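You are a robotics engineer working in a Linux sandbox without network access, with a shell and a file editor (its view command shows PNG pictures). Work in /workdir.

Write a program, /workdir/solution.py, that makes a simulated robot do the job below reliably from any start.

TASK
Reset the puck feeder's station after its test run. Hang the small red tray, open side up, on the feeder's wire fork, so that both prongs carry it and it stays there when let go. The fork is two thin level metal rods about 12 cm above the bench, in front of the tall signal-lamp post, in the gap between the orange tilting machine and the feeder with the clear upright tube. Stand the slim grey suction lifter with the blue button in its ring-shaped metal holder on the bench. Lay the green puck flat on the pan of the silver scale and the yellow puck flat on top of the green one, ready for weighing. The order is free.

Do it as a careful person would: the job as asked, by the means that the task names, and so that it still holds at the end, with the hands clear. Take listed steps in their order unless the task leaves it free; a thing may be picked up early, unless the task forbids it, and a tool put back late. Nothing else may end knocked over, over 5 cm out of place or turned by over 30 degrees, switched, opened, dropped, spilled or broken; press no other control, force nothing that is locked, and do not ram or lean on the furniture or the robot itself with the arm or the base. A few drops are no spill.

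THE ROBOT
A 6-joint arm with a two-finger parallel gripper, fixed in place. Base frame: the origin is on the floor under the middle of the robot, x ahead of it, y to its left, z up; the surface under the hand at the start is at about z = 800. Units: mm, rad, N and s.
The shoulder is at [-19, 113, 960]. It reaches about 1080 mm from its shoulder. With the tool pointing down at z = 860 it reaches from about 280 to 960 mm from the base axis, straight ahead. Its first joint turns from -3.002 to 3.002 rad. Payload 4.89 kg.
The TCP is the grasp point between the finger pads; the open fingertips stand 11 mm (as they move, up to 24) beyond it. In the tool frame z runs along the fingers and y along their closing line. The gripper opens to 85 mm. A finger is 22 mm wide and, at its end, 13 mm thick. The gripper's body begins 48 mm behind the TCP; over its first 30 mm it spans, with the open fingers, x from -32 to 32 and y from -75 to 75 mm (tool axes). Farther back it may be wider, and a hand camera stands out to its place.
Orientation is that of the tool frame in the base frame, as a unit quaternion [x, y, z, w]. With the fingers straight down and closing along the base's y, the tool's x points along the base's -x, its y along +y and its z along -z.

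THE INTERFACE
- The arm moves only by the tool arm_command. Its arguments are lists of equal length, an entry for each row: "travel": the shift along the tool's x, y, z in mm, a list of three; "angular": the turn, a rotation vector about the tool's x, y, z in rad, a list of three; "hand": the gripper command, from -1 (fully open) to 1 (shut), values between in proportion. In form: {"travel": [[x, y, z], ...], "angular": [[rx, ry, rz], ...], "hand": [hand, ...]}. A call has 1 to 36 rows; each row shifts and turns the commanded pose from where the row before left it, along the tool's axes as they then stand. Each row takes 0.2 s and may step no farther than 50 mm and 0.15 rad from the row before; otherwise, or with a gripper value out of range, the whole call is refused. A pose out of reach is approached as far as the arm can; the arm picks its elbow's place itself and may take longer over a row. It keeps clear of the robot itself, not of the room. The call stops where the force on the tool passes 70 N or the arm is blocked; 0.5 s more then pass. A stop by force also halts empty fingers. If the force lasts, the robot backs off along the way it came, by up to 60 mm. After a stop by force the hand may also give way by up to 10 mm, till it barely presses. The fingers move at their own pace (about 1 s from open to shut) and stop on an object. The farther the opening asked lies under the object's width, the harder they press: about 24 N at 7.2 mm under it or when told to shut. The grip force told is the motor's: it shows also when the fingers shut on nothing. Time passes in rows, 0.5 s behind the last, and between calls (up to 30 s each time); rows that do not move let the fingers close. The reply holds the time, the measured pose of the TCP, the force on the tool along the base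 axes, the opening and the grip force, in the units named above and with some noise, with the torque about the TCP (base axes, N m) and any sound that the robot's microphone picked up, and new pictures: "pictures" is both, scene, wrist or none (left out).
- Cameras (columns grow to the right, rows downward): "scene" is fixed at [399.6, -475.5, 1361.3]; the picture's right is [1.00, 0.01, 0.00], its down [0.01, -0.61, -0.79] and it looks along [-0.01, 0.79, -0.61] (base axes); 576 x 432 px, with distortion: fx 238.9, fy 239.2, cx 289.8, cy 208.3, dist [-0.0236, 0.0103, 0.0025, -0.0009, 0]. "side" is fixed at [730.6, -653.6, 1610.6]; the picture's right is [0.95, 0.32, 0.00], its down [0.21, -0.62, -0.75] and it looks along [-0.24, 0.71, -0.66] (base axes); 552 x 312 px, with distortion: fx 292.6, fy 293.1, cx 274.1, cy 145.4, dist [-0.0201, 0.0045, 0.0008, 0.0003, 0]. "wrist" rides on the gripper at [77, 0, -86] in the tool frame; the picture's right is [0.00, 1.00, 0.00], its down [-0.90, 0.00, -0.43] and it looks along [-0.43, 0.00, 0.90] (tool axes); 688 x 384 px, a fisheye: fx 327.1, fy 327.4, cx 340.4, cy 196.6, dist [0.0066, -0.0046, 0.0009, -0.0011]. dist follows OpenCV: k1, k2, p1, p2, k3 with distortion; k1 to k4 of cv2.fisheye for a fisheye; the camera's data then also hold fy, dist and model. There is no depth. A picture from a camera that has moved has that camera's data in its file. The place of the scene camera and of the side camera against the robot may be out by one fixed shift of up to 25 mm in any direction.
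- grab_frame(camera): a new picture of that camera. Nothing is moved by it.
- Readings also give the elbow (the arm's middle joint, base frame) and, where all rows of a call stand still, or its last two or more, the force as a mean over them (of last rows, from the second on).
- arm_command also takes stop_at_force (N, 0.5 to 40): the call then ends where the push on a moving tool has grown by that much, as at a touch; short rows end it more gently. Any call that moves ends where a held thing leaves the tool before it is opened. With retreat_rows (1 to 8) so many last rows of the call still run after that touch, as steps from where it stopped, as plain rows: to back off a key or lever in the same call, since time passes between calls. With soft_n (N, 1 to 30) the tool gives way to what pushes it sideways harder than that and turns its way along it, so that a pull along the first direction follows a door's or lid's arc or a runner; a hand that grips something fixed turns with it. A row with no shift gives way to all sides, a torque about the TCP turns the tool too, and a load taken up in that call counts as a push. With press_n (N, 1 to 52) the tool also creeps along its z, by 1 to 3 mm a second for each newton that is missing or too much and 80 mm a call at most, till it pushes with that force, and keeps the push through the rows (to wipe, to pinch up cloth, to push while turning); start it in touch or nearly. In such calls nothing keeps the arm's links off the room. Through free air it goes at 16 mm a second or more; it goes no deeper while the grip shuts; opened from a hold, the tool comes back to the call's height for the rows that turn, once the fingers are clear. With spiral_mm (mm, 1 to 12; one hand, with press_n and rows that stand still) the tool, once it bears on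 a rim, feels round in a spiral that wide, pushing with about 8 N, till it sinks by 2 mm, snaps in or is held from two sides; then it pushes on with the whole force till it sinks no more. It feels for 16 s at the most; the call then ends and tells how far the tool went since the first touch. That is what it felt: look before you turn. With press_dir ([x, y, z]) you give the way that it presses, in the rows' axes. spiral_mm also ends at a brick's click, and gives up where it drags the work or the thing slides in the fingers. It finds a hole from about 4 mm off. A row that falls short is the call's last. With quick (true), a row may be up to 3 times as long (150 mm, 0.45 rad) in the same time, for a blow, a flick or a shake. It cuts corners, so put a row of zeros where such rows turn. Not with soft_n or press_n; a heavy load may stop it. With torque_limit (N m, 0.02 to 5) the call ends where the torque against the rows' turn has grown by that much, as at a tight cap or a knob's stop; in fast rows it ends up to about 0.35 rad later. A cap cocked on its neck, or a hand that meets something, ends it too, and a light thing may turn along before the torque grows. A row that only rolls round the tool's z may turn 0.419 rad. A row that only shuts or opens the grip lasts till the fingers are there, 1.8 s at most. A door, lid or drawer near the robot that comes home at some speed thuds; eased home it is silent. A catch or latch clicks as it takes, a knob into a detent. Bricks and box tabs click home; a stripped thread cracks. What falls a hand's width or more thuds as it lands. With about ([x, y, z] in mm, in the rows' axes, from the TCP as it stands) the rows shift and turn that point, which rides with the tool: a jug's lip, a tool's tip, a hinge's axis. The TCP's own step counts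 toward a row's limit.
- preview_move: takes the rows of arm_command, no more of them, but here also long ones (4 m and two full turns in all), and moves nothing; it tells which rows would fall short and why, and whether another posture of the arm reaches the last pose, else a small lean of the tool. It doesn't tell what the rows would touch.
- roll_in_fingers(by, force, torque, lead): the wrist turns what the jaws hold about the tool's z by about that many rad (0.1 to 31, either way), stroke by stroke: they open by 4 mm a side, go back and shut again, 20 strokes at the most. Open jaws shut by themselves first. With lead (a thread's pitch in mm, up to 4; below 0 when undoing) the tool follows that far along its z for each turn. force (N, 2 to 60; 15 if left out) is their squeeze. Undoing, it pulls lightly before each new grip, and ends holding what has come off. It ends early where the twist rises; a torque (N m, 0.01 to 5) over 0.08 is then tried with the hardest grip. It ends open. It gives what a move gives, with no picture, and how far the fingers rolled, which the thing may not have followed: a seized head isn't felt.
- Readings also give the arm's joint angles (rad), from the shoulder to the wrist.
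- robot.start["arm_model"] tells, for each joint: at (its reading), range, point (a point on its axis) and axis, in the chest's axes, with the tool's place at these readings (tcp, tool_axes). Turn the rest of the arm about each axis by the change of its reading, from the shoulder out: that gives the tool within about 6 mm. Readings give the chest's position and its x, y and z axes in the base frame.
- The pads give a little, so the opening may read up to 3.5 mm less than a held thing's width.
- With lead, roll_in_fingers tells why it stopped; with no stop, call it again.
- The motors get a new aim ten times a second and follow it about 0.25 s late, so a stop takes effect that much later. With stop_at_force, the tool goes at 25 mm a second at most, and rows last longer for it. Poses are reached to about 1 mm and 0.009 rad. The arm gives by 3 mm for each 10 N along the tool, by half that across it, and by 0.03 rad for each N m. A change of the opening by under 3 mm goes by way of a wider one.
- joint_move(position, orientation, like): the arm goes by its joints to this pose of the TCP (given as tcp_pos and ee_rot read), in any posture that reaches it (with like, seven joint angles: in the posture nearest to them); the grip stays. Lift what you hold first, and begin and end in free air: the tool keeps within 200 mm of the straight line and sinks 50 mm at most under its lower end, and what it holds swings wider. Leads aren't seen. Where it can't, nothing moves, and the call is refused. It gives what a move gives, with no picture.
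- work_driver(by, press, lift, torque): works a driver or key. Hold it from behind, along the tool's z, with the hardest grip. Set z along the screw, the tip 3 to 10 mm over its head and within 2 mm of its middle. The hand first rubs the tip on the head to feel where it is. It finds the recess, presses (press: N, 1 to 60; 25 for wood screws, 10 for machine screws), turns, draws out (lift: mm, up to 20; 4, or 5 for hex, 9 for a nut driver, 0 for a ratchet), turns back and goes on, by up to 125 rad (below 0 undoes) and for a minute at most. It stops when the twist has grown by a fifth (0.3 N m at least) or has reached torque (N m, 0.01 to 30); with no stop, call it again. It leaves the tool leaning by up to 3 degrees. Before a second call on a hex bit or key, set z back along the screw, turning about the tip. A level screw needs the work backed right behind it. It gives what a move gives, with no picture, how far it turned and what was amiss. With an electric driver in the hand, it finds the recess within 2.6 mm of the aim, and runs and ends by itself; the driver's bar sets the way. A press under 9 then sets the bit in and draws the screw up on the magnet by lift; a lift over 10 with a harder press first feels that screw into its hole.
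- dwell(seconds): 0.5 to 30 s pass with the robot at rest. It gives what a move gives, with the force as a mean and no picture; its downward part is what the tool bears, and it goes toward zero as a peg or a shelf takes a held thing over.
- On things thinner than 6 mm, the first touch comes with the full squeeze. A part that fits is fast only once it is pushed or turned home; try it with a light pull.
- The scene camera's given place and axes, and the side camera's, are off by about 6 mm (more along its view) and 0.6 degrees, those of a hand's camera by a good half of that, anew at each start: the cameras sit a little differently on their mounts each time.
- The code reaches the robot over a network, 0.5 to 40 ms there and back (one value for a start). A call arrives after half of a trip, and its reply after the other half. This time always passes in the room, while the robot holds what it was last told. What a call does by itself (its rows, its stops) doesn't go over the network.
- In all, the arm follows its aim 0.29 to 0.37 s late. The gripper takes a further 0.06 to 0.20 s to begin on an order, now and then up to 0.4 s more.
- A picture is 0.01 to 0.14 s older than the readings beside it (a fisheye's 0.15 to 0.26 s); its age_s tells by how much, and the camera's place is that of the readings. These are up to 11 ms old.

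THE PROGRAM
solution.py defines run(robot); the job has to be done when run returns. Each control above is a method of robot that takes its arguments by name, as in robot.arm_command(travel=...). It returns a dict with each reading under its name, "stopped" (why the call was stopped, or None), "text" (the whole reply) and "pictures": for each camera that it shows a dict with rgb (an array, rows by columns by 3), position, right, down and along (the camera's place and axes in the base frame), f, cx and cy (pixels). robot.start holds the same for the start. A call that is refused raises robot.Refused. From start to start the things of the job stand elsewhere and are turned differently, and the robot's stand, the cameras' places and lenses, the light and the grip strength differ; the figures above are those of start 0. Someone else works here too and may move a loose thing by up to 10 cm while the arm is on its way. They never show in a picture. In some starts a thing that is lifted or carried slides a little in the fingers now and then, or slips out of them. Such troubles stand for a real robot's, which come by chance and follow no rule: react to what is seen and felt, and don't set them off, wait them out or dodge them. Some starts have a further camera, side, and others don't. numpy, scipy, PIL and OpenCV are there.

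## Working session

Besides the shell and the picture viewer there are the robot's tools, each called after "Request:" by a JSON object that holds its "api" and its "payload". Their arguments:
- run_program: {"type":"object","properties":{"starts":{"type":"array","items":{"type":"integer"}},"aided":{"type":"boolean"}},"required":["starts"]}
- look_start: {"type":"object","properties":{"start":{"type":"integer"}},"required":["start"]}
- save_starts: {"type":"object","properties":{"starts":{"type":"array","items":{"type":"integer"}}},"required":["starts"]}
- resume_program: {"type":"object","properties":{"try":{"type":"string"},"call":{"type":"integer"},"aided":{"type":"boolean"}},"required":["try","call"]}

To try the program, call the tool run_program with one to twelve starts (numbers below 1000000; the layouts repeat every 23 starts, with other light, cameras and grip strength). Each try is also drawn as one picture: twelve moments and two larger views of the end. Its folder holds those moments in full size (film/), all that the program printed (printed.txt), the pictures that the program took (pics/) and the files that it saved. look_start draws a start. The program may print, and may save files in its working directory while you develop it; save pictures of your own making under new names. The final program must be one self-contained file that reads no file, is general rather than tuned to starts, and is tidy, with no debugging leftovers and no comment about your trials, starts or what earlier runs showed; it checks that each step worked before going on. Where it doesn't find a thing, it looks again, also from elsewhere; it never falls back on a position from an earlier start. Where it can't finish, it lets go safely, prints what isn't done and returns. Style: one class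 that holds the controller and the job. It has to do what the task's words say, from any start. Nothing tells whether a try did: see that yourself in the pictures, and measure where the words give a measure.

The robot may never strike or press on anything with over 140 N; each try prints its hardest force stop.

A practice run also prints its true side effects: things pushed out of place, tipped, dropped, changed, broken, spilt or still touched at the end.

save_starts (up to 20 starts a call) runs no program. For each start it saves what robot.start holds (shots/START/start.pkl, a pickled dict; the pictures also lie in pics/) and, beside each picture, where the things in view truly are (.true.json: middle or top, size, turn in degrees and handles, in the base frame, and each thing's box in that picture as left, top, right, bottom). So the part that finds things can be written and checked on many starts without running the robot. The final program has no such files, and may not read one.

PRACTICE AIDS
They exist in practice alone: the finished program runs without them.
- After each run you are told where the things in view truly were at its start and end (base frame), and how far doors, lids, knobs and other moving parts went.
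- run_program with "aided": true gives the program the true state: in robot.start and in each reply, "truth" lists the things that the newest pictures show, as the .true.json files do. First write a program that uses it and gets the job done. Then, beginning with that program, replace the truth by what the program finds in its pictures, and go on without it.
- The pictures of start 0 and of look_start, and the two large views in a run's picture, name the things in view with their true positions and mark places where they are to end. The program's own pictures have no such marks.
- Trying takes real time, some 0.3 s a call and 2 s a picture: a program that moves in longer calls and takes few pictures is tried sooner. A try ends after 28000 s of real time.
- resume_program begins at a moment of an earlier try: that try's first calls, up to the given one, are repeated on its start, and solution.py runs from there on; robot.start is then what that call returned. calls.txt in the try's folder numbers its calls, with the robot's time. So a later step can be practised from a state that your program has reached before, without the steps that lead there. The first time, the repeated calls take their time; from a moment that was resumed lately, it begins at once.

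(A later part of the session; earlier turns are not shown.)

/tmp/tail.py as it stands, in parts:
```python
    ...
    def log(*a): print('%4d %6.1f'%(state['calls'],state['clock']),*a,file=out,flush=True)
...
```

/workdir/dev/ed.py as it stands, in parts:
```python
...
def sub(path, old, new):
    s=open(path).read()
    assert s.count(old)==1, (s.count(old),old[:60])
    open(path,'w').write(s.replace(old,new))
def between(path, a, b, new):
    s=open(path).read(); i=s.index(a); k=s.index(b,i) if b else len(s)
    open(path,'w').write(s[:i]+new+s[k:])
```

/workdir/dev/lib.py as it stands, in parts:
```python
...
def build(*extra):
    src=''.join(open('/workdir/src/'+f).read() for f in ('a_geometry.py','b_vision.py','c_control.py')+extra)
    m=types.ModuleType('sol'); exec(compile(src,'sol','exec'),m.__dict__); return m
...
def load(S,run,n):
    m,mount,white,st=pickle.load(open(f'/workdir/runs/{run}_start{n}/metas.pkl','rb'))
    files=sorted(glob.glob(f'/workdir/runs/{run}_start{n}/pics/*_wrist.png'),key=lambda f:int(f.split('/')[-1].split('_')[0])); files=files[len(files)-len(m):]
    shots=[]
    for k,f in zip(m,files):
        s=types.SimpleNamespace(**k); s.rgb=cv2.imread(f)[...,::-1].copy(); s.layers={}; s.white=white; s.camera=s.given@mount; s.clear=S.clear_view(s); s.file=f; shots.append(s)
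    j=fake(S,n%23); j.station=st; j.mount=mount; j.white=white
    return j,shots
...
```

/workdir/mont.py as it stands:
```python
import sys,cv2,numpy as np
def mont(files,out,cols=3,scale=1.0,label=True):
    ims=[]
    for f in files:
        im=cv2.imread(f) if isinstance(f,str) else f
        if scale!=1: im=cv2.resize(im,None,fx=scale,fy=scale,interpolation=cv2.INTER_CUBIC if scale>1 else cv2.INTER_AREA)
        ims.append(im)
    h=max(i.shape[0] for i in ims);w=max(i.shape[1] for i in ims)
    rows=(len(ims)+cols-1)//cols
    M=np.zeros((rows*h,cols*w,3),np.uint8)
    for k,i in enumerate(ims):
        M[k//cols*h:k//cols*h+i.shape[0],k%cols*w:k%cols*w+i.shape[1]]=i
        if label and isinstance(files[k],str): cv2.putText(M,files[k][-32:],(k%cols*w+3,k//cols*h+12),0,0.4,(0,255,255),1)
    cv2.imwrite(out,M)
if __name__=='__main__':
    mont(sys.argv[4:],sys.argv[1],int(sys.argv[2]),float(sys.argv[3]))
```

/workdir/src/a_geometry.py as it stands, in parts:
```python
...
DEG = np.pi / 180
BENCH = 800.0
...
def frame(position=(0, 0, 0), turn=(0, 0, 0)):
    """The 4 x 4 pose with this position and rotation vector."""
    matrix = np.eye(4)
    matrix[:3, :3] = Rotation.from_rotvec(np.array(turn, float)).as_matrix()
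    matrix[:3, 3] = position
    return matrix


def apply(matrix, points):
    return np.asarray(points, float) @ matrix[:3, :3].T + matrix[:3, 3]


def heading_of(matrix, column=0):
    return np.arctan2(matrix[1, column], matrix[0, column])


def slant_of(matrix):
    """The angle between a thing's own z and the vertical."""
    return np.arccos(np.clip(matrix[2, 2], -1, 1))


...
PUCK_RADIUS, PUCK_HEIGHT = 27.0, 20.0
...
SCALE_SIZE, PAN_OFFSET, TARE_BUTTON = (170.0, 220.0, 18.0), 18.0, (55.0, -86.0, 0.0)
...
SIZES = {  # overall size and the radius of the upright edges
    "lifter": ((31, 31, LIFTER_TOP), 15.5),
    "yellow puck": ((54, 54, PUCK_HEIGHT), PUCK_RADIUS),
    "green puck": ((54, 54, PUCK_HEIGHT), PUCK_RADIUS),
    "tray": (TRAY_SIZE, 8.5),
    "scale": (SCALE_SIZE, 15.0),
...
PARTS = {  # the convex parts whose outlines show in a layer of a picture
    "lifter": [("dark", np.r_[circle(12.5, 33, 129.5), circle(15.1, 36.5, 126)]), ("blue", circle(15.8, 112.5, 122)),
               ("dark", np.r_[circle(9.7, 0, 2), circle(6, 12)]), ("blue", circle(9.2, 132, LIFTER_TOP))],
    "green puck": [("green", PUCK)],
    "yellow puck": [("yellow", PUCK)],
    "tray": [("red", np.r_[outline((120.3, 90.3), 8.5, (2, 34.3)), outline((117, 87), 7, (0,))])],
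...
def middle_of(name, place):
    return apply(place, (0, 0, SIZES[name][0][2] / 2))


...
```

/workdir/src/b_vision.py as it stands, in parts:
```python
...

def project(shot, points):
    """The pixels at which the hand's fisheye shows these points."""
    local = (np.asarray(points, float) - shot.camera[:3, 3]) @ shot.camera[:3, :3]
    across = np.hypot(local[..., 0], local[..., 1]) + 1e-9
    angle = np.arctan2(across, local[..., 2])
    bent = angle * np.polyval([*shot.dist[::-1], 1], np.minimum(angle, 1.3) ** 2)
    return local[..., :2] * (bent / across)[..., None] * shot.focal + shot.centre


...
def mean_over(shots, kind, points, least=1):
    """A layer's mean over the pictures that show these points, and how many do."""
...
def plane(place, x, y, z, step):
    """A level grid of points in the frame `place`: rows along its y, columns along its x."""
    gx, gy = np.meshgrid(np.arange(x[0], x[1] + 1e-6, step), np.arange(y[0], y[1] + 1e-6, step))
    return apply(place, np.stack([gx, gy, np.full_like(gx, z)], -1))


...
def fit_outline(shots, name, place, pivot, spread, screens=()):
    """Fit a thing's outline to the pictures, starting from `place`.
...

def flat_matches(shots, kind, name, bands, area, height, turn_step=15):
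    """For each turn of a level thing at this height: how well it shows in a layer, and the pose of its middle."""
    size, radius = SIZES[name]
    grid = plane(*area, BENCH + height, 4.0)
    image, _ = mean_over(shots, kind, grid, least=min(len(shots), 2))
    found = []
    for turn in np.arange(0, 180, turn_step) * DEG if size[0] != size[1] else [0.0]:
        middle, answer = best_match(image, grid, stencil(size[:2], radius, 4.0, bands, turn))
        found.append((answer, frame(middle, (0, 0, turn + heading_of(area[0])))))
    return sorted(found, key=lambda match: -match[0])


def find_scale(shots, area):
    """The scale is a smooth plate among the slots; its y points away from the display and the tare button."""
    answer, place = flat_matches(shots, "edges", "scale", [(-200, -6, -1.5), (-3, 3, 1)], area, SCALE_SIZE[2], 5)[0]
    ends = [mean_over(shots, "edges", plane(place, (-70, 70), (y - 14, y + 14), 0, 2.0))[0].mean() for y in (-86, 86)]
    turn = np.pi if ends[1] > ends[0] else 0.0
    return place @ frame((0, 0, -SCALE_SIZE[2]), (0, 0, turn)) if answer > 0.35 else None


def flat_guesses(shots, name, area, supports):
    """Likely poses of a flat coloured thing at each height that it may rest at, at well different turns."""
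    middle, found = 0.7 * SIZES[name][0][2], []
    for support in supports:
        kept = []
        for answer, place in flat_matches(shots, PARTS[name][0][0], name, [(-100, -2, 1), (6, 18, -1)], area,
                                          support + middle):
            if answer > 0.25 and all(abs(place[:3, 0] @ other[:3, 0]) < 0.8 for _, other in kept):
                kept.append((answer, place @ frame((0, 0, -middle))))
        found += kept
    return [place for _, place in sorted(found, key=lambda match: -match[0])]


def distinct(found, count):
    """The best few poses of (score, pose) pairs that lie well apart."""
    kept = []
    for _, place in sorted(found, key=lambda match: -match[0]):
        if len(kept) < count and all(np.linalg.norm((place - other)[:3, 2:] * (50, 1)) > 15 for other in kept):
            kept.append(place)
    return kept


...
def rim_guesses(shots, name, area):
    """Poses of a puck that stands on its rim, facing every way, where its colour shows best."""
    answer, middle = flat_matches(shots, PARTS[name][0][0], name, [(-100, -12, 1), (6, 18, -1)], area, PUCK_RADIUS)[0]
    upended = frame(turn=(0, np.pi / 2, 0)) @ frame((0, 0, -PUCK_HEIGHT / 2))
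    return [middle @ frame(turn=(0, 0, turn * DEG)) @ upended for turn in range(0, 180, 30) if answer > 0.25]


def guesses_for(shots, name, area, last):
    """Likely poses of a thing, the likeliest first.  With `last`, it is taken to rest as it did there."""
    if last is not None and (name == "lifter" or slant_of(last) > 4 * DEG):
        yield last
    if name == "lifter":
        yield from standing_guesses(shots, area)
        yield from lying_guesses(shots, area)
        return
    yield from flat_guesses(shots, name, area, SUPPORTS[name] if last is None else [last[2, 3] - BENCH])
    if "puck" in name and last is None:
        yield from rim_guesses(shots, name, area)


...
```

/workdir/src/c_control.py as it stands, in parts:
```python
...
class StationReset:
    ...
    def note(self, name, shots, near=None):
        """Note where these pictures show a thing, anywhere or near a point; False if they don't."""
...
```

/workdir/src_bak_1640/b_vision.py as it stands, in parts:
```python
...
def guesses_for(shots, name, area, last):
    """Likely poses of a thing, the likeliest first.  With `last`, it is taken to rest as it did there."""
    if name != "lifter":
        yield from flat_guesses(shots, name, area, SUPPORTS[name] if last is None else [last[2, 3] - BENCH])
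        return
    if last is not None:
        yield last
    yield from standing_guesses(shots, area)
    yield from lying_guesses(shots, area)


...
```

View /tmp/a.png

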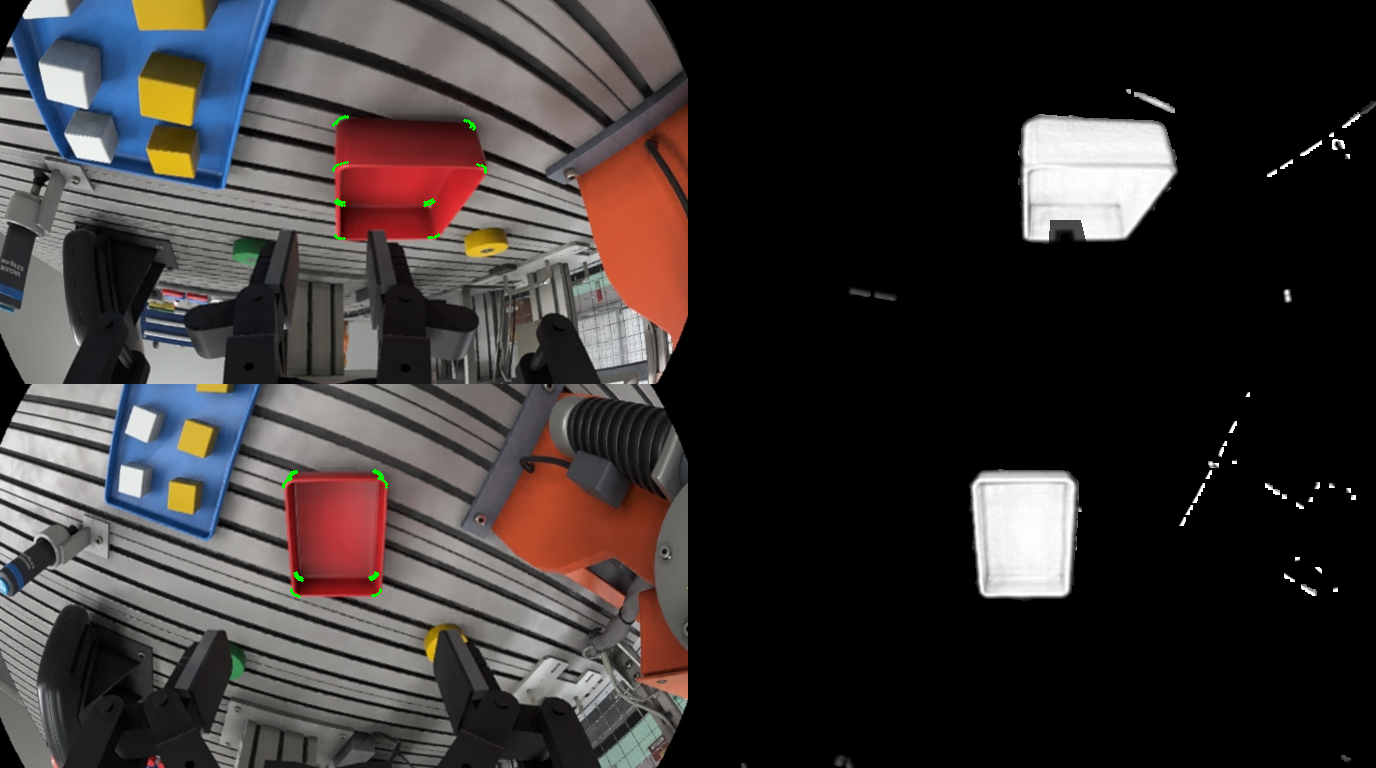

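```bash
cd /workdir; cat > /tmp/a.py <<'E'
import sys; sys.path.insert(0,'/workdir/dev')
from lib import *
np.set_printoptions(suppress=True,precision=2)
S=build(); j,sh=load(S,'023',111)
s=sh[18]; P=sh[21].things['tray']; near=S.middle_of('tray',P)
reach = 130 + max(S.SIZES['tray'][0][:2]) * 0.7
area = S.frame(near * (1, 1, 0), (0, 0, S.heading_of(j.station))), (-reach, reach), (-reach, reach)
print(P[:3,3],S.heading_of(P)/S.DEG)
for g in [P,*S.guesses_for([s],'tray',area,P)]:
    pl,share=S.fit_outline([s],'tray',g,S.frame(S.middle_of('tray',g)),(8,8,0,0,0,0.15))
    print(g[:3,3],S.heading_of(g)/S.DEG,'->',pl[:3,3],S.heading_of(pl)/S.DEG,share)
for a,p in S.flat_matches([s],'red','tray',[(-100,-2,1),(6,18,-1)],area,0.7*35): print(round(float(a),2),p[:3,3],S.heading_of(p)/S.DEG)
E
python3 /tmp/a.py; cat src/a_geometry.py
```

```text
[413.44 472.37 800.  ] 67.17107688280873
[413.44 472.37 800.  ] 67.17107688280873 -> [412.79 472.5  800.  ] 66.95994513726252 0.9090909090909091
[401.02 451.11 800.  ] 74.97401579754175 -> [405.61 455.64 800.  ] 66.91076681471631 0.42857142857142855
[393.6  444.86 800.  ] 134.97401579754177 -> [381.87 445.67 800.  ] 138.86466964431136 0.13333333333333333
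[406.59 447.05 800.  ] -165.02598420245823 -> [411.59 449.59 800.  ] -177.67762392393507 0.20535714285714285
0.74 [401.02 451.11 824.5 ] 74.97401579754175
0.7 [401.24 454.31 824.5 ] 59.97401579754177
0.68 [399.57 447.58 824.5 ] 89.97401579754177
0.61 [399.47 449.08 824.5 ] 104.97401579754177
0.6 [393.6  444.86 824.5 ] 134.97401579754177
0.6 [394.18 442.4  824.5 ] 149.97401579754177
0.59 [405.78 451.4  824.5 ] 44.97401579754177
0.57 [398.68 448.17 824.5 ] 119.97401579754178
0.57 [406.59 447.05 824.5 ] -165.02598420245823
0.56 [396.52 438.03 824.5 ] 164.97401579754177
0.56 [406.27 447.85 824.5 ] -150.02598420245826
0.55 [406.81 450.43 824.5 ] 179.97401579754177
"""Reset the puck feeder's station: lifter into its holder, pucks onto the scale, tray onto the fork.

Lengths are in mm and angles in rad.  A tool pose is (x, y, z, heading, lean): the fingers close
along a level line, and their tips lean from straight down toward the heading, away from the hand
camera.  The pose of a thing is a 4 x 4 matrix with its origin in the middle of its underside.
The station's own frame has its origin under the fork, x away from the robot and y along the
bench's slots toward the fence; where that frame lies is found anew in the pictures.
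"""
import contextlib
import functools
import itertools
from types import SimpleNamespace

import cv2
import numpy as np
from scipy.optimize import least_squares
from scipy.spatial.transform import Rotation

DEG = np.pi / 180
BENCH = 800.0
FULLY_OPEN = 85.0
CAMERA_AT = np.array([77.0, 0.0, -86.0])
LOOKOUT_HEIGHT = 1270.0
MAST_SWING = 108 * DEG  # of the first joint, to the right, where the arm meets the mast on its stand
MAST_GAP = 80.0  # how far to the right the elbow may lean back before it meets that mast
SIGHT_ANGLE = 17 * DEG  # from the tool's z to a line of sight that passes clear of the fingers


# ---------------------------------------------------------------- geometry

def unit(vector):
    return vector / np.maximum(np.linalg.norm(vector, axis=-1, keepdims=True), 1e-9)


def wrap(angle):
    return (angle + np.pi) % (2 * np.pi) - np.pi


def frame(position=(0, 0, 0), turn=(0, 0, 0)):
    """The 4 x 4 pose with this position and rotation vector."""
    matrix = np.eye(4)
    matrix[:3, :3] = Rotation.from_rotvec(np.array(turn, float)).as_matrix()
    matrix[:3, 3] = position
    return matrix


def apply(matrix, points):
    return np.asarray(points, float) @ matrix[:3, :3].T + matrix[:3, 3]


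def heading_of(matrix, column=0):
    return np.arctan2(matrix[1, column], matrix[0, column])


def slant_of(matrix):
    """The angle between a thing's own z and the vertical."""
    return np.arccos(np.clip(matrix[2, 2], -1, 1))


def tool_axes(poses):
    """The rotation matrices of tool poses."""
    poses = np.asarray(poses, float)
    ch, sh, cl, sl = np.cos(poses[..., 3]), np.sin(poses[..., 3]), np.cos(poses[..., 4]), np.sin(poses[..., 4])
    rows = [[-ch * cl, -sh, ch * sl], [-sh * cl, ch, sh * sl], [-sl, 0 * sl, -cl]]
    return np.stack([np.stack(row, -1) for row in rows], -2)


def tool_frame(pose):
    matrix = frame(pose[:3])
    matrix[:3, :3] = tool_axes(pose)
    return matrix


def shifted(pose, back=0.0, up=0.0):
    """Tool poses drawn back along the fingers and raised."""
    result = np.array(pose, float)
    result[..., :3] += np.array([0, 0, up]) - back * tool_axes(pose)[..., 2]
    return result


def aimed(point, headings, leans, back=0.0):
    """Tool poses at every heading and lean whose fingers point at this point, `back` short of it."""
    heading, lean = (values.ravel() for values in np.meshgrid(headings, leans, indexing="ij"))
    poses = np.c_[np.tile(point, (len(lean), 1)), heading, lean]
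    return shifted(poses, np.resize(back, len(lean))[:, None])


def interpolate(corners, step, turn_step):
    """Tool poses along a polyline, in steps no longer than those given."""
    poses = [corners[0]]
    for a, b in zip(corners, corners[1:]):
        count = max(np.linalg.norm(b[:3] - a[:3]) / step, np.linalg.norm(b[3:] - a[3:]) / turn_step, 1)
        poses += list(np.linspace(a, b, int(np.ceil(count)) + 1)[1:])
    return np.array(poses)


def prism(place, size, radius=0.0):
    """A solid about the middle of `place` whose edges along z are rounded."""
    return place, np.array(size, float) / 2, radius


def block(x, y, z, radius=0.0):
    """An upright solid between these bounds."""
    return prism(frame(np.mean([x, y, z], 1)), np.ptp([x, y, z], 1), radius)


def placed(place, solid):
    """A solid that is given in the frame `place`, in the base frame."""
    return (place @ solid[0], *solid[1:])


def distance_to(solid, points):
    place, half, radius = solid
    local = np.abs((points - place[:3, 3]) @ place[:3, :3]) - half
    x, y, z = local[..., 0] + radius, local[..., 1] + radius, local[..., 2]
    flat = np.hypot(np.maximum(x, 0), np.maximum(y, 0)) + np.minimum(np.maximum(x, y), 0) - radius
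    return np.hypot(np.maximum(flat, 0), np.maximum(z, 0)) + np.minimum(np.maximum(flat, z), 0)


def room_among(solids, centres, radii, ample=40.0):
    """For each set of balls the least distance from these solids, up to `ample`."""
    room = np.full(len(centres), ample)
    for first in range(0, len(centres), 256):
        batch = slice(first, first + 256)
        low, high = centres[batch].min(0) - radii[:, None] - ample, centres[batch].max(0) + radii[:, None] + ample
        for place, half, radius in solids:
            extent = np.abs(place[:3, :3]) @ half
            near = ((low < place[:3, 3] + extent) & (high > place[:3, 3] - extent)).all(1)
            if near.any():
                gaps = distance_to((place, half, radius), centres[batch, near]) - radii[near]
                room[batch] = np.minimum(room[batch], gaps.min(1))
    return room


def outline(size, radius, heights):
    """Points round a rounded rectangle, or a circle, at each of these heights."""
    angle = (np.arange(48) + 0.5) * np.pi / 24
    ring = np.c_[np.cos(angle), np.sin(angle)]
    ring = radius * ring + np.sign(ring) * (np.array(size) / 2 - radius)
    return np.array([[x, y, z] for z in heights for x, y in ring])


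def circle(radius, *heights):
    return outline((2 * radius, 2 * radius), radius, heights)


def finger_reach(opening):
    """How far the fingertips stand beyond the TCP."""
    return np.sqrt(57 ** 2 - (opening / 2 - 6) ** 2) - 33


def floor_grips(point, headings, leans, width):
    """Tool poses whose shut fingertips reach just past a point of the floor and stay just above it."""
    tips = aimed(point, headings, leans)
    sine = np.sin(tips[:, 4])
    tips[:, :3] += np.c_[10 * sine * np.cos(tips[:, 3]), 10 * sine * np.sin(tips[:, 3]), 3 + 11 * np.abs(sine)]
    return shifted(tips, finger_reach(width))


def hand_balls(opening):
    """Balls (x, y, z, radius) that cover the hand, in the tool frame; the fingers come first."""
    half, tip = opening / 2, finger_reach(opening)
    balls = [(x, s * (half + 6.5), tip - z, 7) for s in (-1, 1) for x in (-5, 5) for z in (7, 19, 31)]
    for s in (-1, 1):
        balls += [(0, s * (half + 16), tip - 57, 16), (0, s * (half / 2 + 18), -55, 19), (0, s * 20, -80, 21),
                  (0, s * 70, -42, 8), (0, s * 66, -66, 8), (0, s * 62, -95, 9)]
        balls += [(-53, s * 15, z, 2) for z in (-89, -110, -130)]
    balls += [(0, 0, z, 39) for z in (-115, -145, -175, -205, -235, -262)]
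    return np.array(balls + [(84, 0, -100, 21), (55, 0, -120, 10)], float)


FINGER_BALLS = 12


# ---------------------------------------------------------------- the station and its things

CRADLE = frame((-137, -136, 1057), (0, 41 * DEG, 0))
FIXTURES = {
    "cradle": prism(CRADLE, (167, 314, 60)),
    "cradle flange": prism(CRADLE @ frame((0, -79, 38)), (72, 72, 18), 36),
    "cradle gearbox": prism(frame((-137, -328, 1057), (90 * DEG, 0, 0)), (102, 102, 72), 51),
    "cradle motor": block((-203, -118), (-368, -300), (850, 1090), 15),
    "cradle upright": block((-222, -50), (-330, -295), (800, 930)),
    "cradle neck": block((-190, -90), (-330, -295), (930, 1060)),
    "cradle far upright": block((-222, -62), (25, 60), (800, 1060)),
    "cradle hose": block((-60, 40), (-20, 85), (800, 865), 20),
    "cradle frame": block((-222, -50), (-330, 60), (800, 845)),
    "cradle foot": block((-233, -38), (-352, 75), (800, 814)),
    "feeder head": block((39, 340), (-40, 40), (1033, 1078)),
    "feeder sensor": block((88, 125), (-58, -40), (1030, 1055)),
    "feeder tube": block((43, 113), (-35, 35), (1078, 1260), 35),
    "feeder column": block((132, 245), (-48, 48), (800, 1035)),
    "feeder foot": block((72, 312), (-98, 98), (800, 814)),
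    "feeder handle": block((130, 230), (-137, -60), (800, 848)),
    "fork": block((-32, 32), (-71, 78), (920, 931)),
    "lamp post": block((-5, 40), (82, 125), (800, 1800)),
    "fence": block((-400, 1000), (150, 200), (800, 1250)),
    "rack": block((335, 700), (-150, 100), (800, 1150)),
    "pocket table": block((266, 620), (-540, -230), (970, 990)),
    "pocket table load": block((280, 620), (-520, -245), (990, 1030)),
    "pocket table foot": block((322, 620), (-515, -225), (800, 970)),
    "pocket table cable": prism(frame((279, -281, 845), (0, -40 * DEG, 0)), (26, 26, 110), 13),
    "pocket table cable loop": block((234, 320), (-320, -252), (882, 970), 15),
    "pendant": block((224, 480), (-797, -688), (800, 1015)),
    "pendant foot": block((282, 430), (-740, -648), (800, 900)),
    "holder": block((101, 147), (-798, -748), (800, 867), 15),
    "holder foot": block((102, 146), (-764, -720), (800, 809)),
}
LOOSE_THINGS_BOUND = block((-400, 330), (-1000, -150), (800, 945))
BENCH_EDGE = -365.0
WORK_AREA = (-420, 400), (-1090, 120)
SPARE_AREA = (-260, 180), (-640, -400)
OPEN_MIDDLE = 50, -500
LONGEST_CARRY = 1800.0  # the cost of a route above which a thing is first set down nearer to its goal
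HUBS = list(itertools.product((-230, -90, 50, 140), (-300, -440, -560)))
SURVEY = [  # what is looked at (x, y), from how far, at what heading and slant in degrees
    (-150, -470, 420, 80, 15), (130, -330, 420, 40, 25), (140, -560, 400, -50, 10), (124, -775, 330, 5, 42),
    (124, -775, 330, -100, 5), (-250, -700, 400, -75, 15), (-250, -660, 400, 20, 0)]
WIDE_SURVEY = [
    (-280, -380, 380, 60, 30), (30, -120, 380, 100, 45), (250, -180, 380, 50, 50), (300, -400, 340, 0, 58),
    (280, -600, 380, 10, 40), (200, -900, 420, -50, 35), (-100, -930, 420, -80, 30), (0, -550, 420, 0, 0)]
FORK_VIEWS = [  # tool poses, with the angles in degrees
    (75, -170, 1000, 110, 35), (45, -150, 1000, 92, 36), (70, -230, 1000, 102, 38), (50, -190, 1030, 95, 30)]

HOLDER_AT = np.array([124.0, -775.0, BENCH])
HOLDER_BORE, HOLDER_RIM = 18.0, 66.0
SEAT_HEIGHT = 8.0  # of the lifter's suction cup above the bench when the holder carries it
PRONG_X, PRONG_TOP, PRONG_TIP_RISE = 29.0, 925.0, 6.0
FORK_LEAN = 38 * DEG  # at which the hand fits between the cradle's flange and the feeder's head

PUCK_RADIUS, PUCK_HEIGHT = 27.0, 20.0
TRAY_SIZE, TRAY_WALL = (120.0, 90.0, 35.0), 2.8
LIFTER_RADIUS, LIFTER_BAND, LIFTER_TOP = 15.0, 118.5, 133.0
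LIFTER_GRIP = 103.0
SCALE_SIZE, PAN_OFFSET, TARE_BUTTON = (170.0, 220.0, 18.0), 18.0, (55.0, -86.0, 0.0)
STACK_HEIGHT = BENCH + SCALE_SIZE[2] + PUCK_HEIGHT

JOB = "lifter", "tray", "green puck", "yellow puck"
MOST_TRIES = 15
CARRIERS = {  # what a thing comes close to when it is put where it belongs
    "lifter": ("holder", "holder foot", "bench"), "tray": ("fork",),
    "green puck": ("scale", "bench"), "yellow puck": ("scale", "green puck"),
}
SIZES = {  # overall size and the radius of the upright edges
    "lifter": ((31, 31, LIFTER_TOP), 15.5),
    "yellow puck": ((54, 54, PUCK_HEIGHT), PUCK_RADIUS),
    "green puck": ((54, 54, PUCK_HEIGHT), PUCK_RADIUS),
    "tray": (TRAY_SIZE, 8.5),
    "scale": (SCALE_SIZE, 15.0),
    "block tray": ((200, 140, 25), 8.0),
}
SUPPORTS = {  # heights above the bench at which a thing's underside may rest
    "green puck": (0, SCALE_SIZE[2], SCALE_SIZE[2] + PUCK_HEIGHT),
    "yellow puck": (0, SCALE_SIZE[2], SCALE_SIZE[2] + PUCK_HEIGHT),
    "tray": (0, PRONG_TOP - BENCH),
    "block tray": (0,),
}
GRIPS = {  # the opening beforehand, the width when held, and how far that may be off
    "lifter": (60.0, 30.0, 3.5), "green puck": (76.0, 53.5, 4.0), "yellow puck": (76.0, 53.5, 4.0),
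    "tray": (30.0, 3.0, 1.8),
}
GRIP_PLAY = (4, 0.7, 4, 0.01, 0.08, 0.01)  # likely shifts and turns of a load between the pads, in the tool's axes
PUCK = np.r_[circle(PUCK_RADIUS, 1, PUCK_HEIGHT - 1), circle(PUCK_RADIUS - 1, 0, PUCK_HEIGHT)]
LIFTER_BODY = block((-14, 14), (-14, 14), (39, 129), 14)
PARTS = {  # the convex parts whose outlines show in a layer of a picture
    "lifter": [("dark", np.r_[circle(12.5, 33, 129.5), circle(15.1, 36.5, 126)]), ("blue", circle(15.8, 112.5, 122)),
               ("dark", np.r_[circle(9.7, 0, 2), circle(6, 12)]), ("blue", circle(9.2, 132, LIFTER_TOP))],
    "green puck": [("green", PUCK)],
    "yellow puck": [("yellow", PUCK)],
    "tray": [("red", np.r_[outline((120.3, 90.3), 8.5, (2, 34.3)), outline((117, 87), 7, (0,))])],
    "block tray": [("blue", outline((200, 140), 8, (0, 16)))],
}


def middle_of(name, place):
    return apply(place, (0, 0, SIZES[name][0][2] / 2))


def solid_of(name, place):
    size, radius = SIZES[name]
    middle = place.copy()
    middle[:3, 3] = middle_of(name, place)
    return prism(middle, size, radius)


def grip_poses(name, place, direct):
    """Tool poses that grip a thing at `place`, and the lean liked best.

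    The `direct` ones suit the thing's goal; the others are many more and serve to get it out of a corner.
    """
    around, width = np.arange(0, 360, 15) * DEG, GRIPS[name][1]
    if name == "tray":
        x, y = (np.array(TRAY_SIZE[:2]) - TRAY_WALL) / 2
        liked, leans, depth, spots = FORK_LEAN, FORK_LEAN + np.array([0, -2]) * DEG, 13, [(0, -27, -y), (2, 27, y)]
        if not direct:
            liked, leans, depth = 10 * DEG, np.arange(-50, 51, 10) * DEG, 19
            spots = [(turn, 0, side * y) for turn in (0, 2) for side in (-1, 1)]
            spots += [(turn, side * x, 0) for turn in (1, 3) for side in (-1, 1)]
        grips = [aimed(apply(place, (x, y, TRAY_SIZE[2] - depth)), [heading_of(place) + turn * np.pi / 2], leans,
                       finger_reach(width)) for turn, x, y in spots]
        return np.concatenate(grips), liked
    if name != "lifter" and slant_of(place) > 60 * DEG:
        headings, leans = heading_of(place, 2) + np.array([0, np.pi]), np.arange(-65, -14, 10) * DEG
        return aimed(middle_of(name, place), headings, leans, finger_reach(width) - 3), -50 * DEG
    if name != "lifter":
        leans = np.arange(-30, 41, 10) if direct else np.arange(-80, 51, 10)
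        return floor_grips(place[:3, 3], around, leans * DEG, width), 0.0
    if slant_of(place) < 45 * DEG:
        leans = np.arange(5, 46, 10) if direct else np.arange(-75, 76, 10)
        return aimed(apply(place, (0, 0, LIFTER_GRIP)), around, leans * DEG), 25 * DEG
    leans = np.arange(-65, -14, 10) if direct else np.arange(-75, 46, 10)
    headings = heading_of(place, 2) + np.array([0] if direct else [0, np.pi])
    spots = apply(place, [(0, 0, z) for z in ((90,) if direct else (50, 75, 100))])
    propped = middle_of(name, place)[2] > BENCH + LIFTER_RADIUS + 6
    spots[:, 2] -= 8 if propped and not direct else LIFTER_RADIUS
    return np.concatenate([floor_grips(spot, headings, leans * DEG, width) for spot in spots]), -45 * DEG * direct
```

```bash
cd /workdir; cat dev/ed.py; ls runs | awk -F_ '{print $1}' | uniq -c | tail -8; du -sh runs; df -h /workdir | tail -1
cat > dev/reg.py <<'E'
"""replay the note() calls of logged runs with the present source"""
import sys,re,time; sys.path.insert(0,'/workdir/dev')
from lib import *
np.set_printoptions(suppress=True,precision=1,linewidth=200)
S=build(); only=sys.argv[2] if len(sys.argv)>2 else '.'
tot=bad=0; t0=time.time()
for d in sorted(glob.glob(f'/workdir/runs/{sys.argv[1]}')):
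    run,n=re.match(r'.*/(\d+)_start(\d+)',d).groups(); n=int(n)
    try: j,sh=load(S,run,n)
    except Exception as e: print(d,e); continue
    off=len(glob.glob(d+'/pics/*_wrist.png'))-1-len(sh)
    for l in open(d+'/log.txt'):
        m=re.search(r'note (.*) pics (\d+) - (\d+) shares (\[.*?\]) (NOT FOUND|at \[(.*?)\] slant (\S+))',l)
        if not m or not re.search(only,m[1]): continue
        name,a,b=m[1],int(m[2]),int(m[3]); shots=sh[a:b+1]
        j.things=dict(shots[-1].things); j.held=shots[-1].held
        near=S.middle_of(name,j.things[name]) if b-a<2 and name in j.things else None
        r=j.note(name,shots,near); tot+=1
        c=None if not r else S.apply(j.things[name],(0,0,64.5)) if name=='lifter' else S.middle_of(name,j.things[name])
        old=None if m[6] is None else np.array(m[6].split(),float)
        if (c is None)!=(old is None) or c is not None and np.linalg.norm(c-old)>1.5:
            bad+=1; print(run,n,name,a,b,'was',old,m[4],'now',c,'slant %.0f'%(S.slant_of(j.things[name])/S.DEG) if r else '',flush=True)
        for s in shots:
            if b-a<2: s.layers={}
print('notes',tot,'differ',bad,'time %.0f'%(time.time()-t0))
E
python3 - <<'E'
import sys; sys.path.insert(0,'/workdir/dev')
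from ed import *
sub(B,'''def flat_matches(shots, kind, name, bands, area, height, turn_step=15):
    """For each turn of a level thing at this height: how well it shows in a layer, and the pose of its middle."""
    size, radius = SIZES[name]
    grid = plane(*area, BENCH + height, 4.0)
    image, _ = mean_over(shots, kind, grid, least=min(len(shots), 2))
''','''def flat_matches(shots, kind, name, bands, area, heights, turn_step=15):
    """For each turn of a level thing: how well it shows in a layer at all these heights, and its pose at the first."""
    size, radius = SIZES[name]
    grid = plane(*area, BENCH + heights[0], 4.0)
    image = np.min([mean_over(shots, kind, grid + (0, 0, height - heights[0]), least=min(len(shots), 2))[0]
                    for height in heights], axis=0)
''')
sub(B,'area, SCALE_SIZE[2], 5)[0]','area, [SCALE_SIZE[2]], 5)[0]')
sub(B,'area, PUCK_RADIUS)[0]','area, [PUCK_RADIUS])[0]')
between(B,'def flat_guesses','def distinct','''def flat_guesses(shots, name, area, supports):
    """Likely poses of a flat coloured thing at each height that it may rest at, at well different turns."""
    kind, tall, found = PARTS[name][0][0], SIZES[name][0][2], []
    for support in supports:
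        kept = []
        for answer, place in flat_matches(shots, kind, name, BLOB, area, support + tall * np.array([0.1, 0.9])):
            if answer > 0.25 and all(abs(place[:3, 0] @ other[:3, 0]) < 0.8 for _, other in kept):
                kept.append((answer, place @ frame((0, 0, -0.1 * tall))))
        found += kept
    return [place for _, place in sorted(found, key=lambda match: -match[0])]


''')
sub(B,'''

def project(''','''BLOB = [(-100, -2, 1), (6, 18, -1)]  # the bands of a filter that answers to a filled shape


def project(''')
sub(B,'''    if last is not None and (name == "lifter" or slant_of(last) > 4 * DEG):
        yield last''','''    if last is not None:
        yield last''')
E
sed -n 1,12p src/b_vision.py; grep -n "def flat_guesses" -A14 src/b_vision.py; python3 /tmp/a.py 2>&1 | head -5
```

```text
A,B,C='/workdir/src/a_geometry.py','/workdir/src/b_vision.py','/workdir/src/c_control.py'
def sub(path, old, new):
    s=open(path).read()
    assert s.count(old)==1, (s.count(old),old[:60])
    open(path,'w').write(s.replace(old,new))
def between(path, a, b, new):
    s=open(path).read(); i=s.index(a); k=s.index(b,i) if b else len(s)
    open(path,'w').write(s[:i]+new+s[k:])
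      4 016
      6 017
      5 018
     10 019
      1 020
      1 021
      3 022
     12 023
1.3G	runs
/dev/vda        252G  2.8G   79G   4% /


# ---------------------------------------------------------------- pictures

HUES = {  # middle and half range of the hue in degrees, least saturation
    "red": (355, 10, 0.35), "orange": (17, 11, 0.5), "yellow": (47, 14, 0.4),
    "green": (138, 24, 0.18), "blue": (208, 22, 0.4),
}
BLOB = [(-100, -2, 1), (6, 18, -1)]  # the bands of a filter that answers to a filled shape


def project(shot, points):
277:def flat_guesses(shots, name, area, supports):
278-    """Likely poses of a flat coloured thing at each height that it may rest at, at well different turns."""
279-    kind, tall, found = PARTS[name][0][0], SIZES[name][0][2], []
280-    for support in supports:
281-        kept = []
282-        for answer, place in flat_matches(shots, kind, name, BLOB, area, support + tall * np.array([0.1, 0.9])):
283-            if answer > 0.25 and all(abs(place[:3, 0] @ other[:3, 0]) < 0.8 for _, other in kept):
284-                kept.append((answer, place @ frame((0, 0, -0.1 * tall))))
285-        found += kept
286-    return [place for _, place in sorted(found, key=lambda match: -match[0])]
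287-
288-
289-def distinct(found, count):
290-    """The best few poses of (score, pose) pairs that lie well apart."""
291-    kept = []
[413.44 472.37 800.  ] 67.17107688280873
[413.44 472.37 800.  ] 67.17107688280873 -> [412.79 472.5  800.  ] 66.95994513726252 0.9090909090909091
[413.44 472.37 800.  ] 67.17107688280873 -> [412.79 472.5  800.  ] 66.95994513726252 0.9090909090909091
[411.69 474.64 800.  ] 59.97401579754177 -> [412.74 472.25 800.  ] 66.34694989640239 0.972972972972973
[402.53 461.83 800.  ] 134.97401579754177 -> [393.5  464.44 800.  ] 156.32998318626449 0.45132743362831856
```

```bash
cd /workdir; export OMP_NUM_THREADS=1 OPENBLAS_NUM_THREADS=1; (python3 -u dev/reg.py '019_*' 'puck|tray' > /tmp/r1.txt 2>&1; python3 -u dev/reg.py '022_*' 'puck|tray' >> /tmp/r1.txt 2>&1) & python3 -u dev/reg.py '023_*' 'puck|tray' > /tmp/r2.txt 2>&1; wait; cat /tmp/r1.txt; grep -v '^023 111 tray.*was None' /tmp/r2.txt; grep -c '^023 111 tray.*was None' /tmp/r2.txt
```

```text
019 100 tray 22 23 was [655.6 554.2 942.5] [0.81, 0.89] now [657.6 550.2 944.2] slant 1
019 100 green puck 29 30 was [392.2 -67.9 831.4] [0.75, 0.84, 0.57, 0.85] now [392.9 -67.7 828. ] slant 0
019 100 green puck 36 37 was [393.9 -67.2 831.3] [0.78, 0.86, 0.6, 0.89] now [394.6 -66.8 828. ] slant 0
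019 100 green puck 43 44 was [392.3 -66.3 830. ] [0.71, 0.84] now [392.5 -66.1 828. ] slant 0
019 100 green puck 50 51 was [392.5 -68.8 831. ] [0.75, 0.88] now [392.9 -68.5 828. ] slant 0
019 100 green puck 57 58 was [392.3 -65.8 831.2] [0.78, 0.88, 0.58, 0.88] now [392.9 -65.5 828. ] slant 0
019 100 green puck 64 65 was [392.6 -64.9 831.5] [0.72, 0.86] now [393.2 -64.7 828. ] slant 0
019 100 green puck 71 72 was [392.3 -64.6 831.4] [0.74, 0.87] now [392.9 -64.5 828. ] slant 0
019 100 green puck 78 79 was [393.2 -67.  830.9] [0.74, 0.85] now [393.5 -66.9 828. ] slant 0
019 100 green puck 85 86 was [393.7 -67.8 831.7] [0.74, 0.88] now [394.4 -67.4 828. ] slant 0
019 100 green puck 91 92 was [392. -67. 832.] [0.72, 0.84] now [392.8 -66.8 828. ] slant 0
019 100 green puck 98 99 was [391.3 -66.3 831.2] [0.72, 0.84] now [392.1 -66.  828. ] slant 0
019 100 green puck 107 108 was None [0.31, 0.33] now [390.9 -64.7 828. ] slant 0
019 100 green puck 109 115 was None [0.28, 0.46] now [390.9 -64.7 828. ] slant 0
019 100 yellow puck 116 123 was None [0.29, 0.25, 0.12, 0.12, 0.1, 0.15] now [689.2 -72.5 828.3] slant 92
019 100 green puck 116 123 was None [0.0, 0.0] now [390.7 -65.  828. ] slant 0
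019 100 tray 116 123 was [657.4 549.3 944.8] [0.84, 0.95] now [655.5 556.8 942.5] slant 0
019 100 tray 124 125 was [655.9 554.5 942.5] [0.81, 0.89] now [657.7 550.  944.4] slant 1
019 101 tray 21 22 was [660.4 551.5 942.5] [0.82, 0.89] now [661.5 548.2 943.8] slant 1
019 101 green puck 42 43 was None [0.36, 0.38] now [393.9 -88.6 828. ] slant 0
019 101 green puck 44 50 was None [0.29, 0.51, 0.34, 0.47] now [393.2 -87.9 828. ] slant 0
019 101 yellow puck 51 58 was None [0.32, 0.12, 0.11, 0.14, 0.11, 0.15] now [619.3 -88.4 842.6] slant 95
019 101 green puck 51 58 was None [0.0, 0.0] now [393.4 -88.4 828. ] slant 0
019 101 green puck 63 69 was [394.3 -89.5 822.4] [0.29, 0.56, 0.33, 0.5] now [393.4 -88.4 828. ] slant 0
019 101 green puck 75 75 was [397.6 -91.4 822.4] [0.63] now [396.1 -90.  822.4] slant 0
019 102 green puck 56 57 was None [0.09, 0.09] now [ 343.4 -143.8  828. ] slant 0
019 102 green puck 58 64 was None [0.39, 0.47] now [ 343.6 -144.5  828. ] slant 0
019 102 green puck 65 72 was None [0.0, 0.0] now [ 343.5 -144.5  828. ] slant 0
019 102 green puck 77 83 was None [0.35, 0.53] now [ 343.5 -144.5  828. ] slant 0
019 102 green puck 84 91 was None [0.0, 0.0] now [ 343.7 -144.5  828. ] slant 0
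019 102 green puck 92 98 was None [0.41, 0.5] now [ 343.7 -144.5  828. ] slant 0
019 102 yellow puck 99 106 was None [] now [ 520.  -135.3  826.5] slant 96
019 102 green puck 99 106 was None [0.0, 0.0] now [ 343.7 -144.5  828. ] slant 0
019 103 green puck 38 39 was None [0.19, 0.19] now [ 343.8 -377.6  828. ] slant 0
019 103 green puck 40 46 was [ 344.9 -378.8  826.1] [0.39, 0.55, 0.46, 0.52] now [ 344.4 -378.   828. ] slant 0
019 103 green puck 69 70 was [ 344.1 -377.6  830.2] [0.39, 0.66, 0.64, 0.67, 0.52, 0.67] now [ 344.7 -377.7  828. ] slant 0
019 104 tray 28 29 was [  6.7 856.1 942.5] [0.82, 0.9] now [  9.8 854.  943.9] slant 1
019 104 green puck 44 45 was None [0.34, 0.34] now [358.1 127.2 828. ] slant 0
019 104 green puck 46 52 was [360.  128.8 823.4] [0.31, 0.57, 0.42, 0.56] now [357.9 129.1 828. ] slant 0
019 105 green puck 40 41 was [ 324.9 -368.6  832.1] [0.39, 0.75, 0.62, 0.77, 0.52, 0.72] now [ 325.2 -368.4  828. ] slant 0
019 105 green puck 47 48 was [ 329.5 -370.7  829.4] [0.44, 0.74, 0.7, 0.76, 0.53, 0.75] now [ 329.3 -369.8  828. ] slant 0
019 105 green puck 56 57 was None [0.18, 0.18] now [ 328.  -366.9  828. ] slant 0
019 105 green puck 58 64 was None [0.46, 0.47] now [ 328.  -366.9  828. ] slant 0
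019 105 yellow puck 65 72 was [ 327.2 -366.8  848. ] [0.1, 0.21, 0.1, 0.19, 1.0] now None 
019 105 green puck 65 72 was None [0.0, 0.0] now [ 327.7 -367.1  828. ] slant 0
019 105 green puck 77 83 was None [0.39, 0.45] now [ 327.2 -366.8  828. ] slant 0
019 105 yellow puck 84 91 was [ 327.4 -366.7  848. ] [0.1, 0.22, 0.09, 0.04, 1.0] now [ 539.5 -593.1  821.4] slant 104
019 105 green puck 84 91 was None [0.0, 0.0] now [ 327.8 -366.9  828. ] slant 0
019 106 tray 24 25 was [860.3 -77.  942.5] [0.82, 0.91] now [856.9 -82.1 944.9] slant 1
019 106 green puck 40 41 was None [0.0, 0.0] now [ 266.5 -290.5  828. ] slant 0
019 106 green puck 42 48 was None [0.0, 0.0] now [ 266.5 -290.6  828. ] slant 0
019 106 yellow puck 49 56 was [ 267.4 -292.1  842.1] [0.1, 0.11, 0.78, 1.0] now [ 266.9 -291.4  843.7] slant 1
019 106 green puck 49 56 was None [0.0, 0.0] now [ 266.1 -290.7  828. ] slant 0
019 106 tray 57 58 was [860.  -77.1 942.5] [0.81, 0.89] now [857.  -81.9 944.6] slant 1
019 106 green puck 68 75 was None [0.0, 0.0] now [ 266.1 -290.5  828. ] slant 0
019 106 yellow puck 83 90 was [ 267.4 -292.   842.3] [0.1, 0.1, 0.78, 1.0] now [ 266.9 -291.3  843.9] slant 0
019 106 green puck 83 90 was None [0.0, 0.0] now [ 266.1 -290.6  828. ] slant 0
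019 107 green puck 60 61 was None [0.0, 0.0] now [343.9 -62.2 828. ] slant 0
019 107 green puck 62 68 was None [0.41, 0.43] now [345.9 -62.2 828. ] slant 0
019 107 yellow puck 69 76 was None [0.07, 0.07, 0.07, 0.13, 0.1, 0.21] now [635.1 -59.2 812.6] slant 84
019 107 green puck 69 76 was None [0.0, 0.0] now [345.6 -62.3 828. ] slant 0
019 107 green puck 81 87 was None [0.4, 0.47] now [345.6 -62.3 828. ] slant 0
019 107 yellow puck 88 95 was None [0.08, 0.12, 0.08, 0.25, 0.11, 0.2] now [637.3 -59.2 812.1] slant 81
019 107 green puck 88 95 was None [0.0, 0.0] now [345.8 -62.3 828. ] slant 0
019 108 green puck 47 48 was None [0.32, 0.32] now [ 357.3 -120.5  828. ] slant 0
019 108 green puck 49 55 was None [0.32, 0.43, 0.36, 0.42] now [ 358.2 -120.7  828. ] slant 0
019 108 yellow puck 56 63 was None [] now [ 654.  -137.3  828.2] slant 83
019 108 green puck 56 63 was None [0.0, 0.0] now [ 355.8 -121.4  828. ] slant 0
019 108 tray 64 65 was [660.4 548.6 944.1] [0.8, 0.88, 0.43, 0.64, 0.74, 0.88] now [659.4 553.  942.5] slant 0
019 108 green puck 68 74 was None [0.34, 0.42, 0.35, 0.43] now [ 358.  -120.6  828. ] slant 0
019 108 green puck 75 82 was None [0.0, 0.0] now [ 355.8 -121.4  828. ] slant 0
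019 108 green puck 83 89 was None [0.37, 0.45, 0.37, 0.43] now [ 357.7 -120.4  828. ] slant 0
019 108 yellow puck 90 97 was None [] now [ 664.9 -124.8  826.8] slant 99
019 108 green puck 90 97 was None [0.0, 0.0] now [ 355.7 -121.4  828. ] slant 0
019 109 tray 24 25 was [ 10.1 854.9 944. ] [0.68, 0.87] now [  7.2 857.6 942.5] slant 0
notes 357 differ 75 time 68
notes 47 differ 0 time 7
023 112 tray 56 57 was [659.1 550.9 942.5] [0.86] now [659.6 548.2 943.6] slant 1
023 113 tray 21 22 was [612.5 702.1 942.5] [0.79, 0.89, 0.43, 0.64, 0.8, 0.89, 0.2, 0.34, 0.23, 0.39, 0.18, 0.35, 0.21, 0.43] now [613.8 697.5 944.1] slant 1
023 114 tray 21 22 was [609.7 501.2 942.5] [0.79, 0.89, 0.44, 0.7, 0.27, 0.46, 0.33, 0.73, 0.81, 0.89] now [610.7 496.3 944.2] slant 1
023 114 tray 39 40 was [610.  501.1 942.5] [0.81, 0.9] now [610.9 496.2 944.3] slant 1
notes 334 differ 64 time 41
60
```

```bash
cd /workdir; grep -h "note .*puck.*slant \(8\|9\)[0-9]" runs/022_*/log.txt | cut -c1-220; cat > /tmp/a.py <<'E'
import sys; sys.path.insert(0,'/workdir/dev')
from lib import *
np.set_printoptions(suppress=True,precision=1,linewidth=200)
S=build(); fo=S.fit_outline; out=[]
def f(*a):
    r=fo(*a); out.append((round(r[1],2),S.middle_of(a[1],r[0]).round().tolist(),round(S.slant_of(r[0])/S.DEG))); return r
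S.fit_outline=f
ims=[]
for n,a,b in ((100,116,123),(101,51,58),(102,99,106),(105,65,72),(105,84,91),(107,69,76),(108,56,63)):
    j,sh=load(S,'019',n); j.things=dict(sh[b].things); out.clear()
    print(n,'blocks',j.things['block tray'][:3,3],'yellow',j.things.get('yellow puck',np.eye(4))[:3,3])
    j.note('yellow puck',sh[a:b+1]); print('  ',sorted(out)[::-1][:4])
E
python3 /tmp/a.py
```

```text
  71   80.8 note green puck pics 13 - 14 shares [0.41, 0.39, 0.31, 0.61, 0.15, 0.41, 0.99] at [493.1 303.8 827. ] slant 90.0 ERR [1.1 0.8 0. ] true tilt 90
  85   94.4 note green puck pics 17 - 17 shares [0.99] at [492.7 304.  827. ] slant 90.0 ERR [0.7 1.  0. ] true tilt 90
  73   88.7 note green puck pics 13 - 14 shares [0.27, 0.65, 0.35, 0.98] at [400.2 170.  827.3] slant 89.9 ERR [-0.8 -0.   0.3] true tilt 90
  87  101.6 note green puck pics 17 - 17 shares [0.97] at [400.9 170.7 827.3] slant 89.9 ERR [-0.1  0.7  0.3] true tilt 90
 111  134.7 note green puck pics 19 - 20 shares [0.38, 0.67, 0.38, 0.99] at [422.4 173.5 827.2] slant 88.7 ERR [-0.6  0.5  0.2] true tilt 90
 125  147.4 note green puck pics 23 - 23 shares [1.0] at [423.4 173.7 827.2] slant 88.7 ERR [0.4 0.7 0.2] true tilt 90
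 146  177.9 note green puck pics 25 - 26 shares [0.32, 0.68, 0.36, 1.0] at [445.5 171.7 825.9] slant 88.5 ERR [-0.5  0.7 -1.1] true tilt 90
 160  195.1 note green puck pics 29 - 29 shares [0.93] at [444.9 170.2 825.9] slant 88.5 ERR [-1.1 -0.8 -1.1] true tilt 90
  75   92.1 note green puck pics 13 - 14 shares [0.45, 0.68, 0.32, 0.66, 0.11, 0.64, 1.0] at [805.4 123.4 827. ] slant 90.0 ERR [-0.6 -0.6 -0. ] true tilt 90
  89  107.2 note green puck pics 17 - 17 shares [1.0] at [806.  122.8 827. ] slant 90.0 ERR [ 0.  -1.2 -0. ] true tilt 90
100 blocks [ 629.3 -105.4  800. ] yellow [390.7 -65.  838. ]
   [(np.float64(0.56), [689.0, -72.0, 828.0], 92), (np.float64(0.55), [702.0, -74.0, 819.0], 90), (np.float64(0.44), [689.0, -86.0, 830.0], 95), (np.float64(0.44), [689.0, -86.0, 830.0], 85)]
101 blocks [ 630.7 -126.2  800. ] yellow [393.4 -88.4 838. ]
   [(np.float64(0.56), [619.0, -88.0, 843.0], 95), (np.float64(0.52), [643.0, -95.0, 817.0], 93), (np.float64(0.52), [632.0, -107.0, 824.0], 86), (np.float64(0.52), [631.0, -107.0, 824.0], 85)]
102 blocks [ 580. -180.  800.] yellow [ 343.7 -144.5  838. ]
   [(np.float64(0.51), [520.0, -135.0, 827.0], 96), (np.float64(0.5), [509.0, -149.0, 827.0], 90), (np.float64(0.49), [521.0, -135.0, 827.0], 95), (np.float64(0.47), [509.0, -150.0, 827.0], 91)]
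105 blocks [ 468.2 -563.5  800. ] yellow [ 327.7 -367.1  838. ]
   [(np.float64(0.49), [541.0, -592.0, 820.0], 89), (np.float64(0.47), [541.0, -593.0, 820.0], 90), (np.float64(0.47), [538.0, -592.0, 819.0], 106), (np.float64(0.46), [526.0, -577.0, 824.0], 88)]
105 blocks [ 468.2 -563.3  800. ] yellow [ 327.8 -366.9  838. ]
   [(np.float64(0.56), [540.0, -593.0, 821.0], 104), (np.float64(0.55), [539.0, -593.0, 821.0], 104), (np.float64(0.51), [541.0, -592.0, 821.0], 89), (np.float64(0.48), [541.0, -592.0, 820.0], 91)]
107 blocks [ 579.4 -100.2  800. ] yellow [345.6 -62.3 838. ]
   [(np.float64(0.51), [635.0, -59.0, 813.0], 84), (np.float64(0.49), [640.0, -65.0, 817.0], 75), (np.float64(0.44), [638.0, -57.0, 822.0], 95), (np.float64(0.42), [640.0, -57.0, 820.0], 91)]
108 blocks [ 592.3 -159.7  800. ] yellow [ 355.8 -121.4  838. ]
   [(np.float64(0.51), [655.0, -137.0, 827.0], 86), (np.float64(0.51), [654.0, -137.0, 828.0], 83), (np.float64(0.46), [665.0, -123.0, 827.0], 95), (np.float64(0.46), [651.0, -137.0, 827.0], 81)]
```

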